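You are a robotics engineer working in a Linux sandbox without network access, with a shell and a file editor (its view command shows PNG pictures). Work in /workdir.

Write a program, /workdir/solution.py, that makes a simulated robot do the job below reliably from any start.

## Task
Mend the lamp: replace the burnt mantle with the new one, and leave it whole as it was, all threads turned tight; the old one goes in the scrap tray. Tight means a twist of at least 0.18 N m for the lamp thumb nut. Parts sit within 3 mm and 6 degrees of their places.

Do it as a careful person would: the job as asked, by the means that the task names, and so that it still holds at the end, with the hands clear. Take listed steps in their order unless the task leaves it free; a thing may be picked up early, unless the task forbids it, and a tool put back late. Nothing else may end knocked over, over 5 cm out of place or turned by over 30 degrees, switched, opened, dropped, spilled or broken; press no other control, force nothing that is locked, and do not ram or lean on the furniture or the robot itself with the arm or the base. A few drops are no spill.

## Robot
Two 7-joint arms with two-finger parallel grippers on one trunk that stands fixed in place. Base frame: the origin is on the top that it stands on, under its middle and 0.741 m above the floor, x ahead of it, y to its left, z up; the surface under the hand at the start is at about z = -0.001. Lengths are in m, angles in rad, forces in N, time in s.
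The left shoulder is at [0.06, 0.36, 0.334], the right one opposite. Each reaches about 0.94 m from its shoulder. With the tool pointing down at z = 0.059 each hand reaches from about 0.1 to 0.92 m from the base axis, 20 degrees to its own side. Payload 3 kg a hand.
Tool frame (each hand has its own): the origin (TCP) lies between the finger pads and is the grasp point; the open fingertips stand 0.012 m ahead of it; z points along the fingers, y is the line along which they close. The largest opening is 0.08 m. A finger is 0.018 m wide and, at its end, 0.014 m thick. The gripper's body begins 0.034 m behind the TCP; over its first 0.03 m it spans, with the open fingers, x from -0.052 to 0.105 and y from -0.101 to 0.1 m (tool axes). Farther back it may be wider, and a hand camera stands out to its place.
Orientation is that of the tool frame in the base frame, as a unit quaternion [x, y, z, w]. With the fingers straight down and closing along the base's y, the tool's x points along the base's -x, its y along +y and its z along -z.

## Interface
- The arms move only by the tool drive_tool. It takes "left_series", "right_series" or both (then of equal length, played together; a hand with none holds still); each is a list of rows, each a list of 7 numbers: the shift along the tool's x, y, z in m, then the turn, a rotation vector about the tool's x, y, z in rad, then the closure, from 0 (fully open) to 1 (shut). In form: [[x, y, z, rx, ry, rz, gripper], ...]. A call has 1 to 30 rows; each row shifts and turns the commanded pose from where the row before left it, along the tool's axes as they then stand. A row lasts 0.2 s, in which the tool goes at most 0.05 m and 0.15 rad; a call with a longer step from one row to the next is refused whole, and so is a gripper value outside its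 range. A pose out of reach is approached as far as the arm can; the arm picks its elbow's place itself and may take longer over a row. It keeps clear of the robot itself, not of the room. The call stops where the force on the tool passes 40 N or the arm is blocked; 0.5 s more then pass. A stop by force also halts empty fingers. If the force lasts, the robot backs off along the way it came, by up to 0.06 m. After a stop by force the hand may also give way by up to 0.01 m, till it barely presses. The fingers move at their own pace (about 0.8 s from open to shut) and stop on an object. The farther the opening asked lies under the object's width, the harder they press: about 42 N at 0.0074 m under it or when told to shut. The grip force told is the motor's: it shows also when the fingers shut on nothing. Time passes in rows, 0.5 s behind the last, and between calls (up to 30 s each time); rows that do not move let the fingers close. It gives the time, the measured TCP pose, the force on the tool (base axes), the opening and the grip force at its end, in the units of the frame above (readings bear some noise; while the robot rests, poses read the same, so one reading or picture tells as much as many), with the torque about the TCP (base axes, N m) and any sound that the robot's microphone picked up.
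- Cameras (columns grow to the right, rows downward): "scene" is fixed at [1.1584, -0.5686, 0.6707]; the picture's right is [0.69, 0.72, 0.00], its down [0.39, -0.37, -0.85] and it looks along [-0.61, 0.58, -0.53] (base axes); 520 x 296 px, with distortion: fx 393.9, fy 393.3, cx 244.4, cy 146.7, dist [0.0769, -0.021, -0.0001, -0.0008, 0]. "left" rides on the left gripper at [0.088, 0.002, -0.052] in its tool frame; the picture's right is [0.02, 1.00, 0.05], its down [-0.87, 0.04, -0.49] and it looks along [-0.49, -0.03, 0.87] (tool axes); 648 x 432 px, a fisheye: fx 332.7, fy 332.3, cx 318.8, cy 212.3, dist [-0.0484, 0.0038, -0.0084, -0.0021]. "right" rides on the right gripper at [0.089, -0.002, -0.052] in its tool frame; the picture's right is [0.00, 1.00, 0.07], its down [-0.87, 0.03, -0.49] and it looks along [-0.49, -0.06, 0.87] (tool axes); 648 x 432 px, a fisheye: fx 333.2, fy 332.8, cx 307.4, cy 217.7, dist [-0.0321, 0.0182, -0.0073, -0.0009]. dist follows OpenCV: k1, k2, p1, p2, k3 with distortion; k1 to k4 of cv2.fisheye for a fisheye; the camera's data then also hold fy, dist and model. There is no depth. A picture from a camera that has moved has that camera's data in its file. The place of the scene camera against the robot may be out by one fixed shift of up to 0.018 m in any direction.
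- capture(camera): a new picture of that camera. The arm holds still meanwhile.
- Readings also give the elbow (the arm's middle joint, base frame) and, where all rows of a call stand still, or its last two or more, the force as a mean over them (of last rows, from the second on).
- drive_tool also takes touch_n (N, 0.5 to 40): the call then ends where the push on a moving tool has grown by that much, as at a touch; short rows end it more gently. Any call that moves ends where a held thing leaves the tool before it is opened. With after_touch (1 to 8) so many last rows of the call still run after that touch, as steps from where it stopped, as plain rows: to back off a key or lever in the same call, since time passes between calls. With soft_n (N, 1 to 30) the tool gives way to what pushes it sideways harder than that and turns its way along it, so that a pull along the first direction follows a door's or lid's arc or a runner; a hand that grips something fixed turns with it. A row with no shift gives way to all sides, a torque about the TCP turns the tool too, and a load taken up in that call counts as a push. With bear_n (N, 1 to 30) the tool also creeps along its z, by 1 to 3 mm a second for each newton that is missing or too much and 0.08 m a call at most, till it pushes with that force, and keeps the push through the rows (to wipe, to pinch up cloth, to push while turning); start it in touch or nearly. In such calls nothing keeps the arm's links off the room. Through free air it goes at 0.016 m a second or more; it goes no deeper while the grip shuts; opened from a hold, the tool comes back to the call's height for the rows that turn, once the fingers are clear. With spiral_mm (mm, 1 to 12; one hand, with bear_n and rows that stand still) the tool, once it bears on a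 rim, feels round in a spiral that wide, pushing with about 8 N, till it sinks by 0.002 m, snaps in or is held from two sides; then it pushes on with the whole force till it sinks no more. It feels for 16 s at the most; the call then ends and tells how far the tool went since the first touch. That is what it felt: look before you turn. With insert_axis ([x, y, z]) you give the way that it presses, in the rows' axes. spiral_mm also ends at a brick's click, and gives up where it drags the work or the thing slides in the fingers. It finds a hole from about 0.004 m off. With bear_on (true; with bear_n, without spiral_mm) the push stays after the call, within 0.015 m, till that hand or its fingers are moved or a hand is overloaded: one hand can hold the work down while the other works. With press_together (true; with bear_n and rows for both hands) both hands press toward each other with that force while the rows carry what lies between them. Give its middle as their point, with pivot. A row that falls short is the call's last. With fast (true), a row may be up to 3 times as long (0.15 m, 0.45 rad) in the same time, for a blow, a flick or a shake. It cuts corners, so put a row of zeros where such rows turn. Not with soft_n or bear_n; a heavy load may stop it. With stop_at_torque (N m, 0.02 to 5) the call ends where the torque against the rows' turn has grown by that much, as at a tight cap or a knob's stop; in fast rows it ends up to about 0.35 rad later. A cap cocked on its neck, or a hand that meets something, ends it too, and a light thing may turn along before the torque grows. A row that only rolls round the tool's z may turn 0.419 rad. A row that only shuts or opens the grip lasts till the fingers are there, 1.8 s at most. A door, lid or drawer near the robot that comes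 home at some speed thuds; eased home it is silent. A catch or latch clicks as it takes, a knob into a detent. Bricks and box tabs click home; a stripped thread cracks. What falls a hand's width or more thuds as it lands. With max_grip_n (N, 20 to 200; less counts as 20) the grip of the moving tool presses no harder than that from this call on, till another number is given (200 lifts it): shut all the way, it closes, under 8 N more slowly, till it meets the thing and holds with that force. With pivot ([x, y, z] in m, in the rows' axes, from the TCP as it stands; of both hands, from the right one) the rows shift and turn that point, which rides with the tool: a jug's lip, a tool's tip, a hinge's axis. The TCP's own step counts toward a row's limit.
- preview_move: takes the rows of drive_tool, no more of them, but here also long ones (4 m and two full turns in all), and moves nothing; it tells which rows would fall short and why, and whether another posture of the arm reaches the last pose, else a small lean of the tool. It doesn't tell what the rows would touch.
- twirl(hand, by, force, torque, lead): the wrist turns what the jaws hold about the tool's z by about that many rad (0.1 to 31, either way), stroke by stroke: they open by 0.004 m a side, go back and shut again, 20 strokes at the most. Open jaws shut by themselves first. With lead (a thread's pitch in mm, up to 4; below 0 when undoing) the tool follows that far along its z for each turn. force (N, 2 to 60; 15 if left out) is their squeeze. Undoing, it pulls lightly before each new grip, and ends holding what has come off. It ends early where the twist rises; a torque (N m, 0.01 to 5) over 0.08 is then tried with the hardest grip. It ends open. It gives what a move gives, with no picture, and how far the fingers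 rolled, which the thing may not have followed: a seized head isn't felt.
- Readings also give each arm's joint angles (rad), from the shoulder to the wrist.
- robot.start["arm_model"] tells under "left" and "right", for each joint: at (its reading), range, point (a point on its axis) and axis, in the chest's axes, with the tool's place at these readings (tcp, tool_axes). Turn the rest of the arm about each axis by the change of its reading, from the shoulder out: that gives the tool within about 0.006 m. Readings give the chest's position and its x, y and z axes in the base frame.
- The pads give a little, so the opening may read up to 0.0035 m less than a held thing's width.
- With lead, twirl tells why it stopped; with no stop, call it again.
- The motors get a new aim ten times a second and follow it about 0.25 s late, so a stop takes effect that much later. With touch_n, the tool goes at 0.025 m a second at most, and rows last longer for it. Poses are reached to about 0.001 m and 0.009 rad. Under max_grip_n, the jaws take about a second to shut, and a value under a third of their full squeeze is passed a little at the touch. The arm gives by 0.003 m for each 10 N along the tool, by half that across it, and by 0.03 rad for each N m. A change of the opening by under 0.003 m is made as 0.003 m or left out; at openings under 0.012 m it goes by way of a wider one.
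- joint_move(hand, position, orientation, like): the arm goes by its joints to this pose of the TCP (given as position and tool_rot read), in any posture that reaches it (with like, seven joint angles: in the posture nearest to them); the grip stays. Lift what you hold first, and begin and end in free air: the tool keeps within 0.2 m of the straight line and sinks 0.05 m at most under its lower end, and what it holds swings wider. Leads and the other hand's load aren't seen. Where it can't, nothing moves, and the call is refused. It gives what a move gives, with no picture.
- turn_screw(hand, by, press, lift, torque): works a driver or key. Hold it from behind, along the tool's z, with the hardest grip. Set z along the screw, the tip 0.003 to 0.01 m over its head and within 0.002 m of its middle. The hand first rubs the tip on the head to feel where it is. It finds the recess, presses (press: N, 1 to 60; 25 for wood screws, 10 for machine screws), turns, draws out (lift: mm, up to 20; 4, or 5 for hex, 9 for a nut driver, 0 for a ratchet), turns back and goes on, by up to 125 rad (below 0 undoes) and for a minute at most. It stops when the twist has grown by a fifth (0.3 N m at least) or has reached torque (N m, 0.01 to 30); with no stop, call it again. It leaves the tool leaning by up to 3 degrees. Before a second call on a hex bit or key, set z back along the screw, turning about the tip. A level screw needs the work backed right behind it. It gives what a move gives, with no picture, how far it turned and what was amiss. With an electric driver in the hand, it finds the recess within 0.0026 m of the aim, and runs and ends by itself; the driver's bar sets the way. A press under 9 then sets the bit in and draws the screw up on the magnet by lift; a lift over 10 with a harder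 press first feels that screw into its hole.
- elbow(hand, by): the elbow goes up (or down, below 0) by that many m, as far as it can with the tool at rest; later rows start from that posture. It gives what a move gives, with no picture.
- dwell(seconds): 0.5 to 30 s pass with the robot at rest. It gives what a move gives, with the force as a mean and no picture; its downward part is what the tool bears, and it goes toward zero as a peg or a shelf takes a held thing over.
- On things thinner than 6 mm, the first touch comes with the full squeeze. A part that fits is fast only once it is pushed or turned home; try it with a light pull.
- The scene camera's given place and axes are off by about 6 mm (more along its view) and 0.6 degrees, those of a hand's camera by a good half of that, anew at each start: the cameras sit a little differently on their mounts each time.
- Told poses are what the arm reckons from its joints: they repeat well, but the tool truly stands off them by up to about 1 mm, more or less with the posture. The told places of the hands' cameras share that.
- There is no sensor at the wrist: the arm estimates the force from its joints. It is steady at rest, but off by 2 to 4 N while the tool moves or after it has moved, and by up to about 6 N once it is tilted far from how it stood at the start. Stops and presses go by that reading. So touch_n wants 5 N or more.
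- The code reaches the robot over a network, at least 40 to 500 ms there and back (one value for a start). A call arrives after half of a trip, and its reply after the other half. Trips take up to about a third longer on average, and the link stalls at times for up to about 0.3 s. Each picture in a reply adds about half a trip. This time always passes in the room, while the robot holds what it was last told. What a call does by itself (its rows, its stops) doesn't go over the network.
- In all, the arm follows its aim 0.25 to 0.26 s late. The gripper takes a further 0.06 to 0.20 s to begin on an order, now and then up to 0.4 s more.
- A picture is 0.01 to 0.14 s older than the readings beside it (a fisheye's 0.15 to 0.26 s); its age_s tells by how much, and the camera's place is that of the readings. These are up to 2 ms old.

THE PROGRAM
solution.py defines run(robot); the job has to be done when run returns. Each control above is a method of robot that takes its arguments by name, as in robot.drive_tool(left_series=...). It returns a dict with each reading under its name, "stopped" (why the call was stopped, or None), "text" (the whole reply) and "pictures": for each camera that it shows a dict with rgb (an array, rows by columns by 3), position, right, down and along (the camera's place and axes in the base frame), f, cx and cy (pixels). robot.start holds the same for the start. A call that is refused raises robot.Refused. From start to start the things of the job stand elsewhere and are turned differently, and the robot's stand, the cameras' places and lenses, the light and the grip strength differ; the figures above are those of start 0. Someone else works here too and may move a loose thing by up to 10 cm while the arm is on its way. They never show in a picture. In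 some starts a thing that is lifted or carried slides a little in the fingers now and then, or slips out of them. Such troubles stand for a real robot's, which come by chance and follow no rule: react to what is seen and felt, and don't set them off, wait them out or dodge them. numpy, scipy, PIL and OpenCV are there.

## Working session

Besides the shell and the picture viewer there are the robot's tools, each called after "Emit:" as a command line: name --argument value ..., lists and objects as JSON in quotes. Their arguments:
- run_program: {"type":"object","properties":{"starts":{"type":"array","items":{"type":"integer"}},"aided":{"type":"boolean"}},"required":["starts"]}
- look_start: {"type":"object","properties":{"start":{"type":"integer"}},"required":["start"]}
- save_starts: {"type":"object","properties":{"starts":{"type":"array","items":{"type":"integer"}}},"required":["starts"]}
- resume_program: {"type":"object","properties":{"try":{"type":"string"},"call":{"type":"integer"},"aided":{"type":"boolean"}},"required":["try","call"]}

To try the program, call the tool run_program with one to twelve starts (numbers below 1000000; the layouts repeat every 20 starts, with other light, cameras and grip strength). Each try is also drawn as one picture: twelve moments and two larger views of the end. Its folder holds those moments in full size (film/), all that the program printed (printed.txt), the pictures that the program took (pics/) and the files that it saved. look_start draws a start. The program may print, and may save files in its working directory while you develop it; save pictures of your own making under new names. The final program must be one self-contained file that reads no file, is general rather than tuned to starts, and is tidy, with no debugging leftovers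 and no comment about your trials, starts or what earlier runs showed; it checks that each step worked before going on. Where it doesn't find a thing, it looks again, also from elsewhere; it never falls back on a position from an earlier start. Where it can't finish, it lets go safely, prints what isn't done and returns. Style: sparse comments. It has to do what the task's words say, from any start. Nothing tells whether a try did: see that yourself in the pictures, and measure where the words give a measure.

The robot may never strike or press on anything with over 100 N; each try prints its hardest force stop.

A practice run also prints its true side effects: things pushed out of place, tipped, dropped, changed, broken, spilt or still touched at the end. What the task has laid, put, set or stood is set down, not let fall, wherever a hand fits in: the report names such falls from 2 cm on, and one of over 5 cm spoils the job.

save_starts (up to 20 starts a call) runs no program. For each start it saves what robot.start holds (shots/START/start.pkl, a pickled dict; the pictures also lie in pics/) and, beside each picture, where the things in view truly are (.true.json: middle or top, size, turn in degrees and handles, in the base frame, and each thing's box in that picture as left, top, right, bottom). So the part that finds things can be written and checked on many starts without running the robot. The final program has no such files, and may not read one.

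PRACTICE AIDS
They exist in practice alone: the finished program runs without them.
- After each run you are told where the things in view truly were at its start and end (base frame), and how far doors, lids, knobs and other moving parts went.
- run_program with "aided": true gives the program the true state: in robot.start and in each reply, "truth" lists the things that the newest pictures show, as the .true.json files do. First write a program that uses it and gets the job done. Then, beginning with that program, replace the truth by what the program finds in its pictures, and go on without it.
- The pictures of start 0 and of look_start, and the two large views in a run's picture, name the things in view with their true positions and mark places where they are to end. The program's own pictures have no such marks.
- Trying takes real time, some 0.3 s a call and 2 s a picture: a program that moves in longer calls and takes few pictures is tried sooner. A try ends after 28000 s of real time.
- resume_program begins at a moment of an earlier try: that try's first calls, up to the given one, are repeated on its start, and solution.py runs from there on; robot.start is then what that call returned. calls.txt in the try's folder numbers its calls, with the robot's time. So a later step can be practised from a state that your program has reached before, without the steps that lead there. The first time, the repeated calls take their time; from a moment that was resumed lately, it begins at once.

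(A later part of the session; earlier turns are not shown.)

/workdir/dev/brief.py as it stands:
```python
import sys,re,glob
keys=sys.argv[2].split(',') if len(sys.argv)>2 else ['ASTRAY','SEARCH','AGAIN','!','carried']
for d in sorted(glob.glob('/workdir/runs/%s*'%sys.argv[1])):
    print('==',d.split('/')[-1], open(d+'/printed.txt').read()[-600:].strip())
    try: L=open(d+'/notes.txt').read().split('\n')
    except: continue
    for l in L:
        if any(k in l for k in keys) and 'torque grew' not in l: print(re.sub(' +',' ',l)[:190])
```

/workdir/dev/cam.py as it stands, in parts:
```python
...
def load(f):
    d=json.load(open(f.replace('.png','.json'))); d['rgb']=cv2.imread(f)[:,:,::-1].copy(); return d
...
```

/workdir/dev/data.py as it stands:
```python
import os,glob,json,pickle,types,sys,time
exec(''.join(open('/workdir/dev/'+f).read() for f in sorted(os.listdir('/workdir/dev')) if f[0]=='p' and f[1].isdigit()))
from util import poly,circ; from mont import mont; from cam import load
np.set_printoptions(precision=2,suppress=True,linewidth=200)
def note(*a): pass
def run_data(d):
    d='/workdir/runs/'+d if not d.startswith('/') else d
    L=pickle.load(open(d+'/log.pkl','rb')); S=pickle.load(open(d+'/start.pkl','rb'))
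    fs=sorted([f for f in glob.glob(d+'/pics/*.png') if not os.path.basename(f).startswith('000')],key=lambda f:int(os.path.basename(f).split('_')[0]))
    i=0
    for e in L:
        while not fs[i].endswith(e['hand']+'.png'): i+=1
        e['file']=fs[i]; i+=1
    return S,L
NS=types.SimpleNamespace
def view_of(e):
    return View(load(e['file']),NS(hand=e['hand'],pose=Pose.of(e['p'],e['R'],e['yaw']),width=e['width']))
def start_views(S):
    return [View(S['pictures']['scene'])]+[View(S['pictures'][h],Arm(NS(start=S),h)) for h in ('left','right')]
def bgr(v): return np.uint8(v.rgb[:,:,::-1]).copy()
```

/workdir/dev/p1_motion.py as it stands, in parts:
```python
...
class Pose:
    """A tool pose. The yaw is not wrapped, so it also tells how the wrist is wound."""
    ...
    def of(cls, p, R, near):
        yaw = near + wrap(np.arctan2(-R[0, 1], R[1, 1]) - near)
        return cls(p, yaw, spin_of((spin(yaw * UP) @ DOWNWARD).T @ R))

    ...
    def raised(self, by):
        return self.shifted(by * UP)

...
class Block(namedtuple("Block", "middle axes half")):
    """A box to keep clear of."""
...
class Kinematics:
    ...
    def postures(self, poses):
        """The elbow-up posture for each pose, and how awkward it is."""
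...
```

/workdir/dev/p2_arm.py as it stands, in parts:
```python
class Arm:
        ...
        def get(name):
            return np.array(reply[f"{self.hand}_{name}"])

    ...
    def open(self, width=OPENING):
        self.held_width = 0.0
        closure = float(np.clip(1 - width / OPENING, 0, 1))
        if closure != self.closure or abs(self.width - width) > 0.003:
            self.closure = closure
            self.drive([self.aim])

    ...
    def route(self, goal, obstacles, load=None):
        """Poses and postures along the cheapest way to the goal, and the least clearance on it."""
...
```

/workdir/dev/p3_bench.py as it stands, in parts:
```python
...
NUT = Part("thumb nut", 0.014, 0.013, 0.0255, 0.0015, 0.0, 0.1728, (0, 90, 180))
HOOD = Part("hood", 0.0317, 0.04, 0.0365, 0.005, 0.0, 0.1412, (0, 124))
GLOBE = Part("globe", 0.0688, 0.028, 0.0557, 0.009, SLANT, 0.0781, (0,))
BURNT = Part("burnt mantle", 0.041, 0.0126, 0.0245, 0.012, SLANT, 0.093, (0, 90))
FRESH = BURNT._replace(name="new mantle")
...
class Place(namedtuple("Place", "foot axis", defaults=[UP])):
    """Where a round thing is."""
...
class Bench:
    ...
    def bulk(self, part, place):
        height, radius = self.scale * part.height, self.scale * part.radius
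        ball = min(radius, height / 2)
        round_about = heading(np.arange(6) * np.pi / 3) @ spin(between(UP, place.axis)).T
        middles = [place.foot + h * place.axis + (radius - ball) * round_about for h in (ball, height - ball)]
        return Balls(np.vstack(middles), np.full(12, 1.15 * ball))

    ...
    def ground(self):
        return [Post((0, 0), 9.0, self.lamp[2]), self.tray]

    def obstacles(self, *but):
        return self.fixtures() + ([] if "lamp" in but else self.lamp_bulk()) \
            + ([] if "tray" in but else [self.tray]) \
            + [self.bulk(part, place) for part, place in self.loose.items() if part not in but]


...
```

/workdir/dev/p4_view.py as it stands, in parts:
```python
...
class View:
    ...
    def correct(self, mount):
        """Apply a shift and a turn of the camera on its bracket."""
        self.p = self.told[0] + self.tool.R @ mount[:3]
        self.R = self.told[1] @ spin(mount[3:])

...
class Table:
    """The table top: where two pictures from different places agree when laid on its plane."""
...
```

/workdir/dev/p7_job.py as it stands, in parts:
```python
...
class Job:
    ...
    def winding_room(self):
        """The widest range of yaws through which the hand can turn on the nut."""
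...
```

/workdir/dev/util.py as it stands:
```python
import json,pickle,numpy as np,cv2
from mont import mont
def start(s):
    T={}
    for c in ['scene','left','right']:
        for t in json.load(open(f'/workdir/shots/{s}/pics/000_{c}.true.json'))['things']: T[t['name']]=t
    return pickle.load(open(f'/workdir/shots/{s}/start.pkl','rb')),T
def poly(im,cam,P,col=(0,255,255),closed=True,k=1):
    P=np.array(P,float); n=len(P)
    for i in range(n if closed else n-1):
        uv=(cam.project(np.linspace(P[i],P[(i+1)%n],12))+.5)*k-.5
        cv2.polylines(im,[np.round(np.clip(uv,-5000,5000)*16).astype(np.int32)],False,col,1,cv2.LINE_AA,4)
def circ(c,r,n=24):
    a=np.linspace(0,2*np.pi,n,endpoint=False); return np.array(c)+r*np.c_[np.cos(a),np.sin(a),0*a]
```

Emit:
run_program --starts '[203,204,205,206,207,208,209,210,211,217,218,219]' --aided true

```text
start 203: the program ran to its end; ended at 558 s after 350 calls; force stops 0; side effects: none; picture: runs/019_start203/film.png
truly, at the start (base frame, m): paraffin lamp middle [0.392, -0.011, 0.095], turned 176.0 degrees; new mantle middle [0.613, 0.069, 0.014], turned -168.0 degrees; lamp globe middle [0.401, -0.012, 0.119], turned 176.0 degrees; lamp hood middle [0.401, -0.012, 0.17], turned 176.0 degrees; lamp thumb nut middle [0.401, -0.012, 0.198], turned 0.0 degrees; burnt mantle middle [0.401, -0.012, 0.12], turned 176.0 degrees; scrap top [0.144, -0.029, -0.006], turned 129.0 degrees; leaflet middle [0.431, -0.354, 0.126], turned 138.0 degrees
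truly, at the end (base frame, m): paraffin lamp middle [0.397, -0.01, 0.095], turned 169.0 degrees; new mantle middle [0.407, -0.011, 0.12], turned 148.0 degrees; lamp globe middle [0.407, -0.012, 0.119], turned -156.0 degrees; lamp hood middle [0.406, -0.011, 0.17], turned 98.0 degrees; lamp thumb nut middle [0.406, -0.011, 0.196], turned -11.0 degrees; burnt mantle middle [0.146, -0.033, 0.018], turned 73.0 degrees; scrap top [0.144, -0.029, -0.006], turned 129.0 degrees

start 204: the program ran to its end; ended at 584 s after 381 calls; force stops 0; side effects: none; picture: runs/019_start204/film.png
truly, at the start (base frame, m): paraffin lamp middle [0.509, -0.009, 0.085], turned 50.0 degrees; new mantle middle [0.336, -0.075, 0.014], turned 2.0 degrees; lamp globe middle [0.504, -0.016, 0.106], turned 50.0 degrees; lamp hood middle [0.504, -0.016, 0.151], turned 50.0 degrees; lamp thumb nut middle [0.504, -0.016, 0.174], turned 50.0 degrees; burnt mantle middle [0.504, -0.016, 0.107], turned 50.0 degrees; scrap top [0.714, 0.15, -0.003], turned 10.0 degrees; leaflet middle [0.384, 0.313, 0.135], turned 27.0 degrees; scrap tray middle [0.714, 0.15, 0.006], turned 10.0 degrees
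truly, at the end (base frame, m): paraffin lamp middle [0.517, -0.01, 0.085], turned 42.0 degrees; new mantle middle [0.512, -0.016, 0.107], turned 16.0 degrees; lamp globe middle [0.511, -0.016, 0.106], turned 24.0 degrees; lamp hood middle [0.511, -0.016, 0.151], turned 10.0 degrees; lamp thumb nut middle [0.511, -0.015, 0.174], turned 116.0 degrees; burnt mantle middle [0.716, 0.158, 0.017], turned 115.0 degrees; scrap top [0.714, 0.15, -0.003], turned 10.0 degrees; leaflet middle [0.384, 0.313, 0.135], turned 27.0 degrees; scrap tray middle [0.714, 0.15, 0.006], turned 10.0 degrees

start 205: the program ran to its end; ended at 572 s after 351 calls; force stops 0; side effects: none; picture: runs/019_start205/film.png
truly, at the start (base frame, m): paraffin lamp middle [0.567, -0.095, 0.102], turned -9.0 degrees; new mantle middle [0.48, -0.238, 0.021], turned -19.0 degrees; lamp globe middle [0.557, -0.094, 0.126], turned -9.0 degrees; lamp hood middle [0.557, -0.094, 0.177], turned -9.0 degrees; lamp thumb nut middle [0.557, -0.094, 0.204], turned -171.0 degrees; burnt mantle middle [0.557, -0.094, 0.127], turned -9.0 degrees; scrap top [0.756, 0.087, 0.001], turned 5.0 degrees; leaflet middle [0.386, 0.168, 0.123], turned 26.0 degrees
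truly, at the end (base frame, m): paraffin lamp middle [0.568, -0.092, 0.102], turned -10.0 degrees; new mantle middle [0.559, -0.091, 0.127], turned 8.0 degrees; lamp globe middle [0.559, -0.091, 0.126], turned 161.0 degrees; lamp hood middle [0.559, -0.091, 0.177], turned -44.0 degrees; lamp thumb nut middle [0.558, -0.091, 0.203], turned -27.0 degrees; burnt mantle middle [0.752, 0.083, 0.024], turned -10.0 degrees; scrap top [0.757, 0.086, 0.001], turned 5.0 degrees; leaflet middle [0.386, 0.168, 0.123], turned 26.0 degrees

start 206: the program ran to its end; ended at 595 s after 349 calls; force stops 0; side effects: none; picture: runs/019_start206/film.png
truly, at the start (base frame, m): paraffin lamp middle [0.374, 0.032, 0.091], turned 114.0 degrees; new mantle middle [0.654, -0.037, 0.015], turned -120.0 degrees; lamp globe middle [0.378, 0.024, 0.114], turned 114.0 degrees; lamp hood middle [0.378, 0.024, 0.162], turned 114.0 degrees; lamp thumb nut middle [0.378, 0.024, 0.188], turned -51.0 degrees; burnt mantle middle [0.378, 0.024, 0.115], turned 114.0 degrees; scrap top [0.146, -0.045, -0.003], turned 172.0 degrees; leaflet middle [0.444, -0.293, 0.135], turned 178.0 degrees
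truly, at the end (base frame, m): paraffin lamp middle [0.379, 0.032, 0.091], turned 106.0 degrees; new mantle middle [0.382, 0.023, 0.115], turned 162.0 degrees; lamp globe middle [0.382, 0.023, 0.114], turned -62.0 degrees; lamp hood middle [0.382, 0.023, 0.161], turned 29.0 degrees; lamp thumb nut middle [0.382, 0.024, 0.186], turned -7.0 degrees; burnt mantle middle [0.149, -0.052, 0.019], turned 6.0 degrees; scrap top [0.146, -0.045, -0.003], turned 172.0 degrees; leaflet middle [0.444, -0.293, 0.135], turned 178.0 degrees; scrap tray middle [0.146, -0.045, 0.006], turned 172.0 degrees

start 207: the program ran to its end; ended at 250 s after 126 calls; force stops 0; side effects: none; picture: runs/019_start207/film.png
truly, at the start (base frame, m): paraffin lamp middle [0.499, -0.076, 0.101], turned -159.0 degrees; new mantle middle [0.627, 0.108, 0.021], turned 90.0 degrees; lamp globe middle [0.508, -0.073, 0.124], turned -159.0 degrees; lamp hood middle [0.508, -0.073, 0.174], turned -159.0 degrees; lamp thumb nut middle [0.508, -0.073, 0.2], turned -159.0 degrees; burnt mantle middle [0.508, -0.073, 0.125], turned -159.0 degrees; scrap top [0.325, -0.034, 0.001], turned -179.0 degrees; leaflet middle [0.637, -0.29, 0.134], turned 174.0 degrees
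truly, at the end (base frame, m): paraffin lamp middle [0.499, -0.076, 0.101], turned -159.0 degrees; new mantle middle [0.627, 0.108, 0.021], turned 90.0 degrees; lamp globe middle [0.508, -0.073, 0.124], turned -159.0 degrees; lamp hood middle [0.508, -0.073, 0.174], turned -159.0 degrees; lamp thumb nut middle [0.508, -0.073, 0.208], turned -30.0 degrees; burnt mantle middle [0.508, -0.073, 0.125], turned -160.0 degrees; scrap top [0.325, -0.034, 0.001], turned -179.0 degrees; leaflet middle [0.637, -0.29, 0.134], turned 174.0 degrees; scrap tray middle [0.325, -0.034, 0.011], turned -179.0 degrees
Stopped: there is no clear way for the arm. Not done: taking off the thumb nut, taking off the hood, taking off the globe, scrapping the burnt mantle, fitting the new mantle, fitting the globe, fitting the hood, fitting the thumb nut, tightening the thumb nut, checking the lamp.

start 208: the program ran to its end; ended at 639 s after 393 calls; force stops 0; side effects: none; picture: runs/019_start208/film.png
truly, at the start (base frame, m): paraffin lamp middle [0.43, -0.091, 0.094], turned 152.0 degrees; new mantle middle [0.55, -0.083, 0.016], turned -137.0 degrees; lamp globe middle [0.438, -0.095, 0.117], turned 152.0 degrees; lamp hood middle [0.438, -0.095, 0.165], turned 152.0 degrees; lamp thumb nut middle [0.438, -0.095, 0.191], turned -10.0 degrees; burnt mantle middle [0.438, -0.095, 0.118], turned 152.0 degrees; scrap top [0.212, -0.024, -0.003], turned 147.0 degrees; leaflet middle [0.455, -0.325, 0.135], turned 174.0 degrees
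truly, at the end (base frame, m): paraffin lamp middle [0.429, -0.089, 0.094], turned 151.0 degrees; new mantle middle [0.438, -0.093, 0.118], turned -98.0 degrees; lamp globe middle [0.437, -0.093, 0.117], turned 82.0 degrees; lamp hood middle [0.437, -0.093, 0.165], turned -158.0 degrees; lamp thumb nut middle [0.437, -0.094, 0.19], turned -38.0 degrees; burnt mantle middle [0.218, -0.023, 0.02], turned 80.0 degrees; scrap top [0.212, -0.024, -0.003], turned 147.0 degrees; leaflet middle [0.455, -0.325, 0.135], turned 174.0 degrees; scrap tray middle [0.212, -0.024, 0.007], turned 147.0 degrees

start 209: the program ran to its end; ended at 587 s after 362 calls; force stops 0; side effects: none; picture: runs/019_start209/film.png
truly, at the start (base frame, m): paraffin lamp middle [0.588, -0.048, 0.1], turned -141.0 degrees; new mantle middle [0.679, 0.136, 0.019], turned -26.0 degrees; lamp globe middle [0.596, -0.042, 0.123], turned -141.0 degrees; lamp hood middle [0.596, -0.042, 0.173], turned -141.0 degrees; lamp thumb nut middle [0.596, -0.042, 0.201], turned 22.0 degrees; burnt mantle middle [0.596, -0.042, 0.124], turned -141.0 degrees; scrap top [0.301, -0.038, 0.0], turned 169.0 degrees; leaflet middle [0.572, -0.306, 0.129], turned 170.0 degrees
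truly, at the end (base frame, m): paraffin lamp middle [0.594, -0.044, 0.1], turned -151.0 degrees; new mantle middle [0.603, -0.04, 0.124], turned -51.0 degrees; lamp globe middle [0.603, -0.04, 0.123], turned -151.0 degrees; lamp hood middle [0.603, -0.039, 0.173], turned -92.0 degrees; lamp thumb nut middle [0.602, -0.039, 0.199], turned 74.0 degrees; burnt mantle middle [0.302, -0.04, 0.023], turned 67.0 degrees; scrap top [0.301, -0.038, 0.0], turned 169.0 degrees; leaflet middle [0.572, -0.306, 0.129], turned 170.0 degrees

start 210: the program ran to its end; ended at 674 s after 342 calls; force stops 0; side effects: none; picture: runs/019_start210/film.png
truly, at the start (base frame, m): paraffin lamp middle [0.284, 0.257, 0.086], turned -144.0 degrees; new mantle middle [0.302, 0.143, 0.014], turned -25.0 degrees; lamp globe middle [0.291, 0.262, 0.107], turned -144.0 degrees; lamp hood middle [0.291, 0.262, 0.153], turned -144.0 degrees; lamp thumb nut middle [0.291, 0.262, 0.177], turned -2.0 degrees; burnt mantle middle [0.291, 0.262, 0.108], turned -144.0 degrees; scrap top [0.386, -0.049, -0.003], turned -94.0 degrees; leaflet middle [0.566, 0.192, 0.13], turned -66.0 degrees
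truly, at the end (base frame, m): paraffin lamp middle [0.282, 0.26, 0.086], turned -148.0 degrees; new mantle middle [0.288, 0.265, 0.108], turned 0.0 degrees; lamp globe middle [0.289, 0.265, 0.107], turned -148.0 degrees; lamp hood middle [0.289, 0.265, 0.153], turned -161.0 degrees; lamp thumb nut middle [0.289, 0.265, 0.176], turned -102.0 degrees; burnt mantle middle [0.372, -0.064, 0.017], turned 38.0 degrees; scrap top [0.386, -0.049, -0.003], turned -94.0 degrees; leaflet middle [0.566, 0.192, 0.13], turned -66.0 degrees

start 211: the program ran to its end; ended at 663 s after 404 calls; force stops 0; side effects: none; picture: runs/019_start211/film.png
truly, at the start (base frame, m): paraffin lamp middle [0.501, -0.102, 0.103], turned 44.0 degrees; new mantle middle [0.479, 0.016, 0.021], turned -82.0 degrees; lamp globe middle [0.494, -0.109, 0.127], turned 44.0 degrees; lamp hood middle [0.494, -0.109, 0.178], turned 44.0 degrees; lamp thumb nut middle [0.494, -0.109, 0.204], turned 44.0 degrees; burnt mantle middle [0.494, -0.109, 0.128], turned 44.0 degrees; scrap top [0.765, 0.157, 0.001], turned 28.0 degrees; scrap tray middle [0.765, 0.157, 0.01], turned 28.0 degrees; leaflet middle [0.39, 0.222, 0.137], turned 17.0 degrees
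truly, at the end (base frame, m): paraffin lamp middle [0.502, -0.103, 0.103], turned 36.0 degrees; new mantle middle [0.495, -0.108, 0.128], turned -84.0 degrees; lamp globe middle [0.495, -0.108, 0.127], turned 53.0 degrees; lamp hood middle [0.495, -0.109, 0.178], turned 37.0 degrees; lamp thumb nut middle [0.495, -0.108, 0.204], turned 29.0 degrees; burnt mantle middle [0.766, 0.168, 0.025], turned 91.0 degrees; scrap top [0.765, 0.157, 0.001], turned 28.0 degrees

start 217: the program ran to its end; ended at 701 s after 403 calls; force stops 0; side effects: none; picture: runs/019_start217/film.png
truly, at the start (base frame, m): paraffin lamp middle [0.659, -0.111, 0.098], turned -2.0 degrees; new mantle middle [0.462, -0.179, 0.018], turned -64.0 degrees; lamp globe middle [0.65, -0.111, 0.121], turned -2.0 degrees; lamp hood middle [0.65, -0.111, 0.171], turned -2.0 degrees; lamp thumb nut middle [0.65, -0.111, 0.197], turned 80.0 degrees; burnt mantle middle [0.65, -0.111, 0.122], turned -2.0 degrees; scrap top [0.855, 0.069, -0.001], turned 13.0 degrees; leaflet middle [0.525, 0.136, 0.135], turned -3.0 degrees
truly, at the end (base frame, m): paraffin lamp middle [0.659, -0.111, 0.098], turned -11.0 degrees; new mantle middle [0.651, -0.109, 0.122], turned -75.0 degrees; lamp globe middle [0.651, -0.109, 0.121], turned 159.0 degrees; lamp hood middle [0.65, -0.109, 0.171], turned -46.0 degrees; lamp thumb nut middle [0.65, -0.11, 0.197], turned -4.0 degrees; burnt mantle middle [0.826, 0.074, 0.022], turned -86.0 degrees; scrap top [0.854, 0.066, -0.001], turned 15.0 degrees; leaflet middle [0.525, 0.136, 0.135], turned -3.0 degrees

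start 218: the program ran to its end; ended at 260 s after 134 calls; force stops 0; side effects: none; picture: runs/019_start218/film.png
truly, at the start (base frame, m): paraffin lamp middle [0.496, -0.072, 0.097], turned 44.0 degrees; new mantle middle [0.246, -0.192, 0.016], turned 75.0 degrees; lamp globe middle [0.489, -0.078, 0.121], turned 44.0 degrees; lamp hood middle [0.489, -0.078, 0.172], turned 44.0 degrees; lamp thumb nut middle [0.489, -0.078, 0.198], turned 44.0 degrees; burnt mantle middle [0.489, -0.078, 0.122], turned 44.0 degrees; scrap top [0.729, 0.048, -0.004], turned -3.0 degrees; leaflet middle [0.498, 0.269, 0.134], turned 6.0 degrees
truly, at the end (base frame, m): paraffin lamp middle [0.496, -0.072, 0.097], turned 44.0 degrees; new mantle middle [0.246, -0.192, 0.016], turned 75.0 degrees; lamp globe middle [0.489, -0.078, 0.121], turned 44.0 degrees; lamp hood middle [0.489, -0.078, 0.172], turned 44.0 degrees; lamp thumb nut middle [0.346, 0.03, 0.001], turned -58.0 degrees; burnt mantle middle [0.489, -0.078, 0.122], turned 44.0 degrees; scrap top [0.729, 0.048, -0.004], turned -3.0 degrees; leaflet middle [0.498, 0.269, 0.134], turned 6.0 degrees; scrap tray middle [0.729, 0.048, 0.006], turned -3.0 degrees
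Stopped: there is no clear way for the arm. Not done: taking off the thumb nut, taking off the hood, taking off the globe, scrapping the burnt mantle, fitting the new mantle, fitting the globe, fitting the hood, fitting the thumb nut, tightening the thumb nut, checking the lamp.

start 219: the program ran to its end; ended at 339 s after 198 calls; force stops 0; side effects: none; picture: runs/019_start219/film.png
truly, at the start (base frame, m): paraffin lamp middle [0.188, 0.129, 0.085], turned -62.0 degrees; new mantle middle [0.067, 0.24, 0.013], turned 2.0 degrees; lamp globe middle [0.184, 0.137, 0.106], turned -62.0 degrees; lamp hood middle [0.184, 0.137, 0.151], turned -62.0 degrees; lamp thumb nut middle [0.184, 0.137, 0.175], turned -73.0 degrees; burnt mantle middle [0.184, 0.137, 0.107], turned -62.0 degrees; scrap top [0.349, -0.1, -0.004], turned -92.0 degrees; leaflet middle [0.572, 0.272, 0.122], turned -104.0 degrees; scrap tray middle [0.349, -0.1, 0.006], turned -92.0 degrees
truly, at the end (base frame, m): paraffin lamp middle [0.187, 0.018, 0.085], turned -63.0 degrees; new mantle middle [0.067, 0.24, 0.013], turned 2.0 degrees; lamp globe middle [0.312, 0.217, 0.027], turned -86.0 degrees; lamp hood middle [0.512, -0.251, 0.009], turned 162.0 degrees; lamp thumb nut middle [0.538, -0.108, 0.0], turned -148.0 degrees; scrap top [0.349, -0.1, -0.004], turned -92.0 degrees
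Stopped: the arm does not get through. Not done: fitting the new mantle, fitting the globe, fitting the hood, fitting the thumb nut, tightening the thumb nut, checking the lamp.
```

```bash
cd /workdir/runs && python3 ../dev/brief.py '019' 'ASTRAY,SEARCH,AGAIN,!,REFUSED,carried' | cut -c1-220; for s in 207 218 219; do echo; tail -8 019_start$s/notes.txt | cut -c1-200; done
```

```text
== 019_start203 
== 019_start204 
== 019_start205 
== 019_start206 
== 019_start207 Stopped: there is no clear way for the arm. Not done: taking off the thumb nut, taking off the hood, taking off the globe, scrapping the burnt mantle, fitting the new mantle, fitting the globe, fitting th
 239.3 #122 ! drive_tool stopped in row 6 (right hand): the held thing left the tool; the commanded pose is now the measured one
== 019_start208 
== 019_start209 
== 019_start210 
== 019_start211 
 110.5 #45 carried [-0.1387 -0.0802 0. ] -0.02999999999999936 [ 0. 1.2 -15.7] 0.0284
 329.9 #185 SEARCH new mantle
 645.6 #393 carried [0.1405 0.0806 0. ] 0.04500000000000082 [ -1.8 0.3 -17.3] 0.0284
== 019_start217 
 108.2 #45 carried [ 0.0003 -0.0601 0. ] -0.13999999999999968 [ -0.1 1. -16. ] 0.0277
 338.8 #179 REFUSED it found no way there; nothing moved
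 344.4 #181 ASTRAY [ 0.659 -0.1567 0.28 ] [ 0.003 0.604 0.524 1.379 -0.431 1.63 0.365] [ 0.4172 1.298 0.1628 0.87 0.5777 0.3283 -3.2276]
 414.8 #219 ! drive_tool stopped in row 4 (right hand): the held thing left the tool; the commanded pose is now the measured one
 418.5 #223 AGAIN globe
 684.1 #391 carried [-0.0013 0.0613 0. ] 0.03500000000000014 [ -0.5 -1.1 -15.2] 0.0279
== 019_start218 Stopped: there is no clear way for the arm. Not done: taking off the thumb nut, taking off the hood, taking off the globe, scrapping the burnt mantle, fitting the new mantle, fitting the globe, fitting th
== 019_start219 Stopped: the arm does not get through. Not done: fitting the new mantle, fitting the globe, fitting the hood, fitting the thumb nut, tightening the thumb nut, checking the lamp.
 110.1 #44 carried [ 0.0001 -0.1098 0. ] -0.0349999999999997 [ 0.3 1.2 -10.1] 0.0248
 329.8 #186 REFUSED it found no way there; nothing moved
 332.2 #187 REFUSED it found no way there; nothing moved
 333.2 #188 REFUSED it found no way there; nothing moved
 334.3 #189 REFUSED it found no way there; nothing moved
 335.3 #190 REFUSED it found no way there; nothing moved

 230.0 #117    pull 5.9 1.5 [ 0.5  1.2 -0.6]
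 230.9 #118    pull 8.0 1.5 [ 0.2  1.3 -0.4]
 231.7 #119    hold thumb nut 0.0285 [ 0.1  1.3 -0.4]
 233.2 #121    held thumb nut 0.69 [-0.5546 -0.0987  0.0142] [-0.0072  0.3386]
 233.2 #121    lamp 0.55 [0.313  0.3871 0.     0.5412 0.5902] [-0.4016  0.2052  0.3959  0.207   0.6563]
 233.2 #121 travel [0.4551 0.1257 0.0656] yaw 4.09 [ 0.0001 -0.0059  0.    ] gap -0.019 2
 239.3 #122       ! drive_tool stopped in row 6 (right hand): the held thing left the tool; the commanded pose is now the measured one
 250.4 #126 end, cpu 56

 231.4 #125    held thumb nut 0.74 [ 0.1692 -0.0565  0.4075] [-0.0119  0.1756]
 231.4 #125    lamp 0.55 [0.4133 0.2621 0.     0.627  0.5828] [ 0.4927  0.2989  0.1064  0.0715 -0.2471]
 231.4 #125 travel [0.3458 0.0301 0.061 ] yaw -0.36 [ 0.0002 -0.0031  0.    ] gap -0.009 2
 239.3 #126 travel [0.3458 0.0301 0.061 ] yaw -0.36 [ 0.0002 -0.0031  0.    ] gap 0.046 2
 251.0 #129    held thumb nut 0.74 [ 0.2259  0.0013 -1.0277] [-0.0029  0.0112]
 255.5 #131    touch -0.5 mm [-0.0721  0.5276] [-0.7 -1.6  2.6] 0.029
 256.8 #132    touch -0.5 mm [ 0.  -0.1] [-0.7 -2.2  3. ] 0.029
 260.3 #134 end, cpu 60

 332.2 #187 REFUSED it found no way there; nothing moved
 333.2 #188 travel [0.0692 0.235  0.073 ] yaw -0.49 [0.     0.9817 0.    ] gap 0.016 1
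 333.2 #188 REFUSED it found no way there; nothing moved
 334.3 #189 travel [0.0692 0.235  0.073 ] yaw -0.49 [0.     0.9817 0.    ] gap 0.016 1
 334.3 #189 REFUSED it found no way there; nothing moved
 335.3 #190 travel [0.0692 0.235  0.073 ] yaw -0.49 [0.     0.9817 0.    ] gap 0.016 1
 335.3 #190 REFUSED it found no way there; nothing moved
 339.3 #193 end, cpu 101
```

```bash
cd /workdir/dev && cat > restore.py <<'E'
from data import *
PARTS={p.name:p for p in (NUT,HOOD,GLOBE,BURNT,FRESH)}
def job_at(d,n):
    S,L=run_data(d); e=[x for x in L if x['n']<=n and x['hand']!='scene'][-1]; st=e['state']
    j=Job(NS(start=S)); b=j.bench
    b.scale,b.lamp=st['scale'],st['lamp']; b.tray=Block(*st['tray']); b.leaflet=[Block(*x) for x in st['leaflet']]
    b.fitted={PARTS[k]:v for k,v in st['fitted'].items()}; b.loose={PARTS[k]:Place(*v) for k,v in st['loose'].items()}
    b.table=Table.__new__(Table); b.table.depth=np.float32(np.load('/workdir/runs/'+d+'/table.npy'))
    j.eyes.mounts=st['mounts']; j.home,j.facing=st['home'],st['facing']
    j.arm=j.arms[st['hand']=='right']; j.held=PARTS.get(st['held']); j.grip=st['grip'] and Place(*st['grip'])
    a=j.arm; a.pose=a.aim=Pose.of(e['p'],e['R'],e['yaw']); a.joints=e['q']; a.width=e['width']
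    idle=j.arms[a is j.arms[0]]; pk=Pose([0.4,idle.kin.shoulder[1],0.62],-np.sign(idle.kin.shoulder[1])*np.pi/2); idle.joints=idle.kin.postures([pk])[0][0]
    v=view_of(e); v.correct(j.eyes.mounts[e['hand']])
    return j,v,e
E
cat > /tmp/a.py <<'E'
from restore import *
for d,n,g in (('019_start207',121,Pose([0.4551,0.1257,0.0656],4.09)),('019_start218',125,Pose([0.3458,0.0301,0.061],-0.36))):
    j,v,e=job_at(d,n); a=j.arm
    print(a.pose.p,a.pose.yaw,a.joints,a.kin.low[6],a.kin.high[6])
    way,gap=a.route(g,j.obstacles()+j.bench.ground(),j.bench.bulk(j.held,j.grip))
    print(gap,[(p.p,p.yaw,q) for p,q in way])
    print(a.kin.postures([a.pose.raised(h) for h in (0,.05,.12,.2)]), j.winding_room())
E
PYTHONPATH=. python3 /tmp/a.py; grep -E "stroke|travel" ../runs/019_start207/notes.txt | tail -8
```

```text
 140.3 #62    stroke -5.10 0.028 [ 1.4  3.2 -0.2] [-0.19 -0.13  0.17]
 153.0 #69    stroke -5.10 0.0285 [0.5 1.6 1.5] [-0.16 -0.03  0.1 ]
 165.9 #76    stroke -5.10 0.0288 [-1.8  0.5 -0.8] [-0.01 -0.2   0.17]
 180.2 #84    stroke -5.10 0.028 [-1.8  2.4  0.8] [-0.17 -0.08  0.19]
 196.3 #94    stroke -5.10 0.0285 [-1.1  1.2  1.5] [-0.2  -0.11  0.03]
 210.7 #103    stroke -5.10 0.0288 [-1.4  0.7  0.5] [-0.12 -0.18  0.23]
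 228.3 #115    stroke -5.10 0.0285 [0.1 0.5 1.5] [-0.03  0.14  0.07]
 233.2 #121 travel [0.4551 0.1257 0.0656] yaw 4.09 [ 0.0001 -0.0059  0.    ] gap -0.019 2Traceback (most recent call last):
  File "/tmp/a.py", line 1, in <module>
    from restore import *
  File "/workdir/dev/restore.py", line 1, in <module>
    from data import *
  File "/workdir/dev/data.py", line 2, in <module>
    exec(''.join(open('/workdir/dev/'+f).read() for f in sorted(os.listdir('/workdir/dev')) if f[0]=='p' and f[1].isdigit()))
    ~~~~^^^^^^^^^^^^^^^^^^^^^^^^^^^^^^^^^^^^^^^^^^^^^^^^^^^^^^^^^^^^^^^^^^^^^^^^^^^^^^^^^^^^^^^^^^^^^^^^^^^^^^^^^^^^^^^^^^^^^
  File "<string>", line 9, in <module>
ModuleNotFoundError: No module named 'cv2'
```

```bash
cd /workdir/dev && printf '#!/bin/sh\ncd /workdir/dev && PYTHONPATH=.:$PYTHONPATH python3 "$@"\n' > py && chmod +x py && ./py /tmp/a.py
```

```text
[ 0.51 -0.07  0.25] 3.918571414649228 [-0.83  1.01  1.65  2.14 -1.05  1.34 -2.65] -3.64774 2.07694
-0.01878185951312546 [(array([ 0.39, -0.05,  0.43]), 3.918571414649228, array([ 0.74, -0.34,  0.  ,  2.18, -0.  ,  1.31, -3.17])), (array([0.46, 0.13, 0.07]), 4.09, array([ 0.89,  0.63,  0.  ,  1.91,  0.  ,  0.6 , -3.2 ]))]
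(array([[ 0.57,  0.05, -0.  ,  2.23, -0.  ,  0.87, -3.34],
       [ 0.57, -0.01,  0.  ,  2.17, -0.  ,  0.99, -3.34],
       [ 0.57, -0.07,  0.  ,  2.05, -0.  ,  1.17, -3.35],
       [ 0.57, -0.1 ,  0.  ,  1.87, -0.  ,  1.37, -3.35]]), array([0.34, 0.35, 0.35, 0.35])) (np.float64(-1.1822123440686343), np.float64(3.9177876559313627))
[ 0.49 -0.08  0.25] 3.9274841484900462 [-0.86  1.11  1.7   2.2  -1.12  1.4  -2.6 ] -3.64774 2.07694
-0.008763092418981423 [(array([0.35, 0.03, 0.11]), -0.36, array([ 0.94,  0.22,  0.  ,  2.46, -0.  ,  0.47,  1.3 ])), (array([0.35, 0.03, 0.06]), -0.36, array([ 0.94,  0.36, -0.  ,  2.44, -0.  ,  0.35,  1.3 ]))]
(array([[ 0.58,  0.01,  0.  ,  2.29,  0.  ,  0.84, -3.35],
       [ 0.58, -0.06,  0.  ,  2.23,  0.  ,  0.97, -3.35],
       [ 0.58, -0.13, -0.  ,  2.12,  0.  ,  1.15, -3.35],
       [ 0.58, -0.15, -0.  ,  1.94,  0.  ,  1.35, -3.35]]), array([0.36, 0.36, 0.36, 0.36])) (np.float64(-1.171086545539548), np.float64(3.928913454460449))
```

```bash
cd /workdir/dev && cat > /tmp/a.py <<'E'
from restore import *
for d in sorted(glob.glob('/workdir/runs/01[89]_*')):
    L=pickle.load(open(d+'/log.pkl','rb'))
    h=L[-1]['hand']
    print(d[-3:],h,' '.join('%.1f'%e['q'][2] for e in L if e['hand']==h))
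L=pickle.load(open('/workdir/runs/019_start207/log.pkl','rb'))
for e in L[7:]: print(e['n'],e['tag'],e['q'],'%.2f'%e['yaw'])
E
./py /tmp/a.py | sed 's/-0\.0/0/g; s/ 0\.0/ 0/g'; sed -n 56,70p ../runs/019_start207/calls.txt
```

```text
200 left 0.1 0 -0.1 0 0 0.1 0.1 0.1 0.1 0 0 -0.1 -0.1 -0.2 -0.4 -0.4 -0.5 -0.5 -0.6 -1.4 -1.0 -1.0 0 0 0 0 0 0 0 0 0 0 0.1 0.1 -0.1 -0.1 0 0 0 0 0 0 -0.1 0 0 0 0 0 0 0 0 0 0 0 0 0 0 0 0.5 0.1 0.2 0.2 0.3 0.4 0.5 0.5 0.6 0.6 0.6 0.6 0.5 0.5 0.6 1.2 0.9
201 left 0.1 -0.1 -0.2 0.1 0 0 0 0 0.1 0 0.1 0 -0.1 -0.2 -0.3 -0.4 -1.2 0 0 0 0 0 0 0 0.1 0 0 0 0.1 0 0 0 0.1 0 0 0 0 0 0.1 0.1 0.1 0 0 0.1 0 0 0 0 0 0 0.5 0.1 0.2 0.3 0.3 0.4 0.4 0.5 0.5 0.5 0.4 0.4 0.5 1.1 0.7
202 left 0.1 0 -0.1 0 0.1 0 0 0 0.1 0 0 0 0 0 0 0 0 0 0 0 0.1 0.1 0 0 0 0 0 0 0 0 0 0 0.1 0.1 0.1 0 0 0 0 0 0 0 0 0 0 0 0 0 0 0.1 0.1 0.1 0.2 0.3 0.4 0.5 0.6 0.6 0.6 0.6 0.6 0.6 0.5 0.5
203 left 0.2 -0.1 -0.2 0.1 0 0 0 0 0.1 0 0 0.1 0.1 0.1 0.2 0.2 0.2 0.1 0 0 -0.1 -0.1 0 0 0 0 0 0 0 0 0 0 0 0.1 0 0.1 0.1 0 0 0.2 0.2 0.2 0 0 0.1 0.1 0.2 0 0 0 0 0.2 0.2 0.4 0.5 0.6 0.9 1.1 1.3 1.4 1.4 1.4 1.4 1.6 1.6
204 left 0.1 0 -0.1 0.1 0.1 0.1 0.1 0.1 0 0 0.1 -0.1 -0.1 -0.2 -0.3 -0.4 -0.4 -1.3 0 0 0 0 0 0 0 0 0 0 0.1 0 0 0 0 0 0 0 0 0 0 0 0 0 0 0 0 0 0 0 0 0 0 0 0 0.6 0.1 0.2 0.2 0.3 0.3 0.4 0.5 0.4 0.4 0.4 0.5 1.1 0.8
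205 left 0.1 0 -0.1 0.1 0 0 0 0 0 0.1 0.1 0 0 -0.1 -0.1 -0.1 -0.2 -1.0 0 0 0 0 0 0 0 0.1 0 0 0 0 -0.1 -0.1 0 0 0 0 0 0 0 0 0 0 0 0.1 0 0 0 0 0.1 0 0 0.7 0 0.1 0.1 0.1 0.2 0.2 0.2 0.2 0.2 0.3 0.9 0.6
206 left 0 -0.1 -0.1 0 0 0 0 0 0.1 0 0 -0.1 -0.1 -0.1 0 0.2 0 0.1 0 0.1 0 0 0.1 0 0 0 0.1 0 0 0.1 0.1 0.1 0 0 0 0 0 0.1 0 0 0 0 0 0 0 0 0 0 0 0 0 0 0 0.2 0.4 0.6 0.7 0.9 1.1 1.4 1.5 1.5 1.4 1.4 0.8 1.1
207 right 0 0 -0.1 0 0.1 0.1 0.1 0.1 0 0.1 0.1 0.2 0.3 0.4 0.6 0.7 0.8 1.0 1.1 1.6
208 right 0 0 -0.1 -0.1 0 0 0 0 0 0.1 0 0.1 0.3 0.3 0.5 0.7 0.9 0.6 0.1 0.1 -0.1 -0.1 0.1 0.1 0.1 0 0 0 0 0 0 0 0 0 0 0 0 0 0 0 0 0 0.1 0 0 0 0 0 0 0 0 0 0 0 0 0 0 0.2 0 -0.1 -0.1 -0.1 -0.1 -0.1 -0.1 -0.1 -0.1 -0.1 0.2 0.1
209 left 0.1 0 -0.1 0.1 0 0 0 0 0 0.1 0.1 0 0 0 -0.1 -1.0 0 0 0 0 0 0 0 0 0 0 0.1 0 0 0 0 0 0 0.1 0.1 0.1 0 0 0.1 0.1 0 0 0 0 0 0 0 0 0 0 0.7 0 0.1 0.1 0.2 0.2 0.2 0.2 0.2 0.2 0.2 0.2 0.2 0.9 0.5
210 right 0.1 -0.1 -0.2 0 0 0 0 0.1 0 0 0 0.1 0.1 0.1 0.2 0.2 1.1 0 0 0 0 0.1 0 0.1 0.1 0 0 0.1 0.1 0 0 0.1 0.1 0.1 0.1 0.1 0 0 0 0.1 0.1 0 0.1 0 0 0 0 0 0.1 0.1 -0.6 0 0 -0.1 -0.1 -0.1 -0.2 -0.2 -0.2 -0.1 0 -0.1 -0.8 -0.5
211 left 0.1 0 -0.1 0 0 0 0 0 0 0 0.6 0.3 0.3 0.2 0.7 0.4 0.8 0.8 0.7 0.6 0.5 0.4 0.4 -0.4 0 0 0 0 0 0 0 0.1 0 0 0.1 0.1 0 0 0 0 0 0 0.1 0 0 0 0.1 0.1 0 0 0 0.1 0.1 0 0 0 0 0 0 0 0 0 0.5 0.1 0.1 0.2 0.2 0.3 0.3 0.3 0.3 0.4 1.0 0.7 0.7 0.2 0.9 0.5
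217 right 0.1 0 -0.1 0 0 0 0 0 0 0 -0.6 -0.3 -0.3 0 -0.5 -0.3 -0.7 -0.6 -0.5 -0.4 -0.3 -0.2 -0.2 -0.1 0.7 0 0 0 0 0.1 0.1 0 0 0 0 0 0 0.2 0.2 0 0 0 0 0 0 0 0 0 0 0 0 0 0.1 0 0 0 0 0 0 0 -0.6 0 -0.1 -0.1 -0.2 -0.3 -0.3 -0.4 -0.4 -0.3 0 -0.6 -0.3 -0.3 0.1 -0.5 -0.2
218 right 0 0 -0.1 0 0.1 0 0.1 0 0.1 0.1 0.1 0.3 0.4 0.5 0.5 0.7 1.0 1.2 1.3 1.7 0
219 right 0.1 -0.3 -0.3 0.1 0 0 0 0 0 0 0 0.1 0.1 -0.2 0.3 0.1 0.4 0.5 0.6 0.8 0.9 1.1 1.2 0.4 0 0 0 0 0 0 0 0 0.1 0.1 0.1 0.1 0 0
14 prepare/study_lamp [ 0.55 04  02  2.12 -0.    1.06 -3.35] 3.92
17 prepare/study_lamp [ 0.51  08  06  2.24 01  0.83 -2.07] 2.65
20 prepare/study_lamp [ 0.49 02  08  2.15  0.    1.01 -0.8 ] 1.37
23 prepare/study_lamp [ 0.48  08  09  2.24 01  0.82  0.48] 09
26 prepare/study_lamp [ 0.51  03  07  2.2  01  0.91  1.76] -1.18
29 prepare/study_lamp [ 0.78  0.11  01  2.19 -0.89  1.14 -0.96] 2.27
33 take_off/undo_nut/reach_nut/over_nut/over_lamp [ 0.49  07  08  2.24 01  0.82  1.76] -1.18
42 take_off/undo_nut/reach_nut/over_nut/over_lamp [ 0.47  08  0.1   2.25 01  0.8   1.77] -1.19
52 take_off/undo_nut/reach_nut/over_nut/over_lamp [ 0.33  08  0.24  2.24 03  0.83  1.78] -1.19
59 take_off/undo_nut/reach_nut/over_nut/over_lamp [ 0.24  08  0.33  2.24 04  0.83  1.78] -1.18
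66 take_off/undo_nut/reach_nut/over_nut/over_lamp [ 0.18  07  0.4   2.24 04  0.83  1.79] -1.19
73 take_off/undo_nut/reach_nut/over_nut/over_lamp [ 02  08  0.56  2.24 06  0.83  1.8 ] -1.19
80 take_off/undo_nut/reach_nut/over_nut/over_lamp [-0.14  09  0.72  2.24 08  0.84  1.81] -1.19
90 take_off/undo_nut/reach_nut/over_nut/over_lamp [-0.26  0.1   0.84  2.23 -0.1   0.84  1.84] -1.19
100 take_off/undo_nut/reach_nut/over_nut/over_lamp [-0.4   0.12  0.98  2.23 -0.13  0.85  1.85] -1.19
109 take_off/undo_nut/reach_nut/over_nut/over_lamp [-0.48  0.13  1.06  2.23 -0.14  0.85  1.86] -1.19
121 take_off [-0.83  1.01  1.65  2.14 -1.05  1.34 -2.65] 3.92
56 128.5 s drive_tool
57 129.5 s drive_tool
58 132.9 s drive_tool
59 133.4 s capture
60 135.1 s drive_tool
61 137.0 s drive_tool
62 140.3 s drive_tool
63 141.3 s drive_tool
64 142.4 s drive_tool
65 145.8 s drive_tool
66 146.3 s capture
67 147.8 s drive_tool
68 149.8 s drive_tool
69 153.0 s drive_tool
70 154.1 s drive_tool
```

```bash
cd /workdir/runs && grep -E "plan|travel" 019_start219/notes.txt | cut -c1-150 | sed -n '1,7p;22,28p'; ls -d *_start*9 *_start*39| tr '\n' ' '; for d in 01[3-7]_start1[13]9; do echo $d; grep -A12 -i "new mantle" $d/notes.txt | cut -c1-150 | head -14; done; grep -B3 -A3 SEARCH 019_start211/notes.txt | cut -c1-170;  grep -B2 -A5 REFUSED 019_start217/notes.txt | cut -c1-170
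```

```text
  13.4 #11 plan left [0.06 0.   0.  ] 17.3 8.8
  13.4 #11 plan left [ 0.03  -0.052  0.   ] 17.3 2.4
  13.4 #11 plan left [ 0.052 -0.03   0.   ] 17.3 2.6
  13.4 #11 plan right [-0.   -0.11  0.  ] 17.2 0.4
  13.4 #11 plan right [0.1386 0.08   0.    ] 17.6 0.2
  13.4 #11 plan right [-0.   -0.16  0.  ] 17.7 1.2
  46.0 #12 travel [0.185  0.1349 0.304 ] yaw -0.43 [0. 0. 0.] gap 0.042 1
 332.2 #187 travel [0.0692 0.235  0.073 ] yaw -0.49 [0.     0.9817 0.    ] gap 0.016 1
 333.2 #188 travel [0.0692 0.235  0.073 ] yaw -0.49 [0.     0.9817 0.    ] gap 0.016 1
 334.3 #189 travel [0.0692 0.235  0.073 ] yaw -0.49 [0.     0.9817 0.    ] gap 0.016 1
 335.3 #190 travel [0.0692 0.235  0.073 ] yaw -0.49 [0.     0.9817 0.    ] gap 0.016 1
011_start19 013_start109 013_start119 014_start139 014_start139 019_start209 019_start219 013_start119
014_start139
 325.9 #182 STEP fitting the new mantle
 325.9 #182 travel [ 0.5346 -0.0687  0.0644] yaw 1.11 [0. 0. 0.] gap 0.024 2
 329.9 #185    part new mantle 0.45
 329.9 #185 SEARCH new mantle
 329.9 #185 travel [ 0.5199 -0.044   0.33  ] yaw 0.17 [0. 0. 0.] gap 0.025 1
 339.9 #187    part new mantle 0.71 [ 0.4791  0.0169 -0.0017] [0. 0. 1.]
 339.9 #187 travel [0.4811 0.0163 0.0837] yaw -0.28 [0.     0.7854 0.    ] gap 0.024 1
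 334.1 #178    lamp 0.50 [0.8358 0.    ] [ 0.289 -0.238  0.     0.     0.   ]
 334.1 #178 travel [0.8384 0.0615 0.0821] yaw 3.14 [0.6    0.4854 0.    ] gap 0.026 2
 338.8 #179 REFUSED it found no way there; nothing moved
 344.4 #181    ASTRAY [ 0.659  -0.1567  0.28  ] [ 0.003  0.604  0.524  1.379 -0.431  1.63   0.365] [ 0.4172  1.298   0.1628  0.87    0.5777  0.3283 -3.2276]
 344.4 #181 travel [0.8384 0.0615 0.0821] yaw 3.14 [0.6    0.4854 0.    ] gap 0.030 2
 351.8 #184    held burnt mantle 0.62 [-0.2877 -0.0202  0.2713] [-0.0003 -0.7109]
 351.8 #184    tray 0.60 [ 0.858   0.07   -0.0029  0.24    1.    ]
 356.3 #186    touch 2.8 mm [0.9856 0.0261] [-0.3 -0.1 -1.7] 0.0258
```

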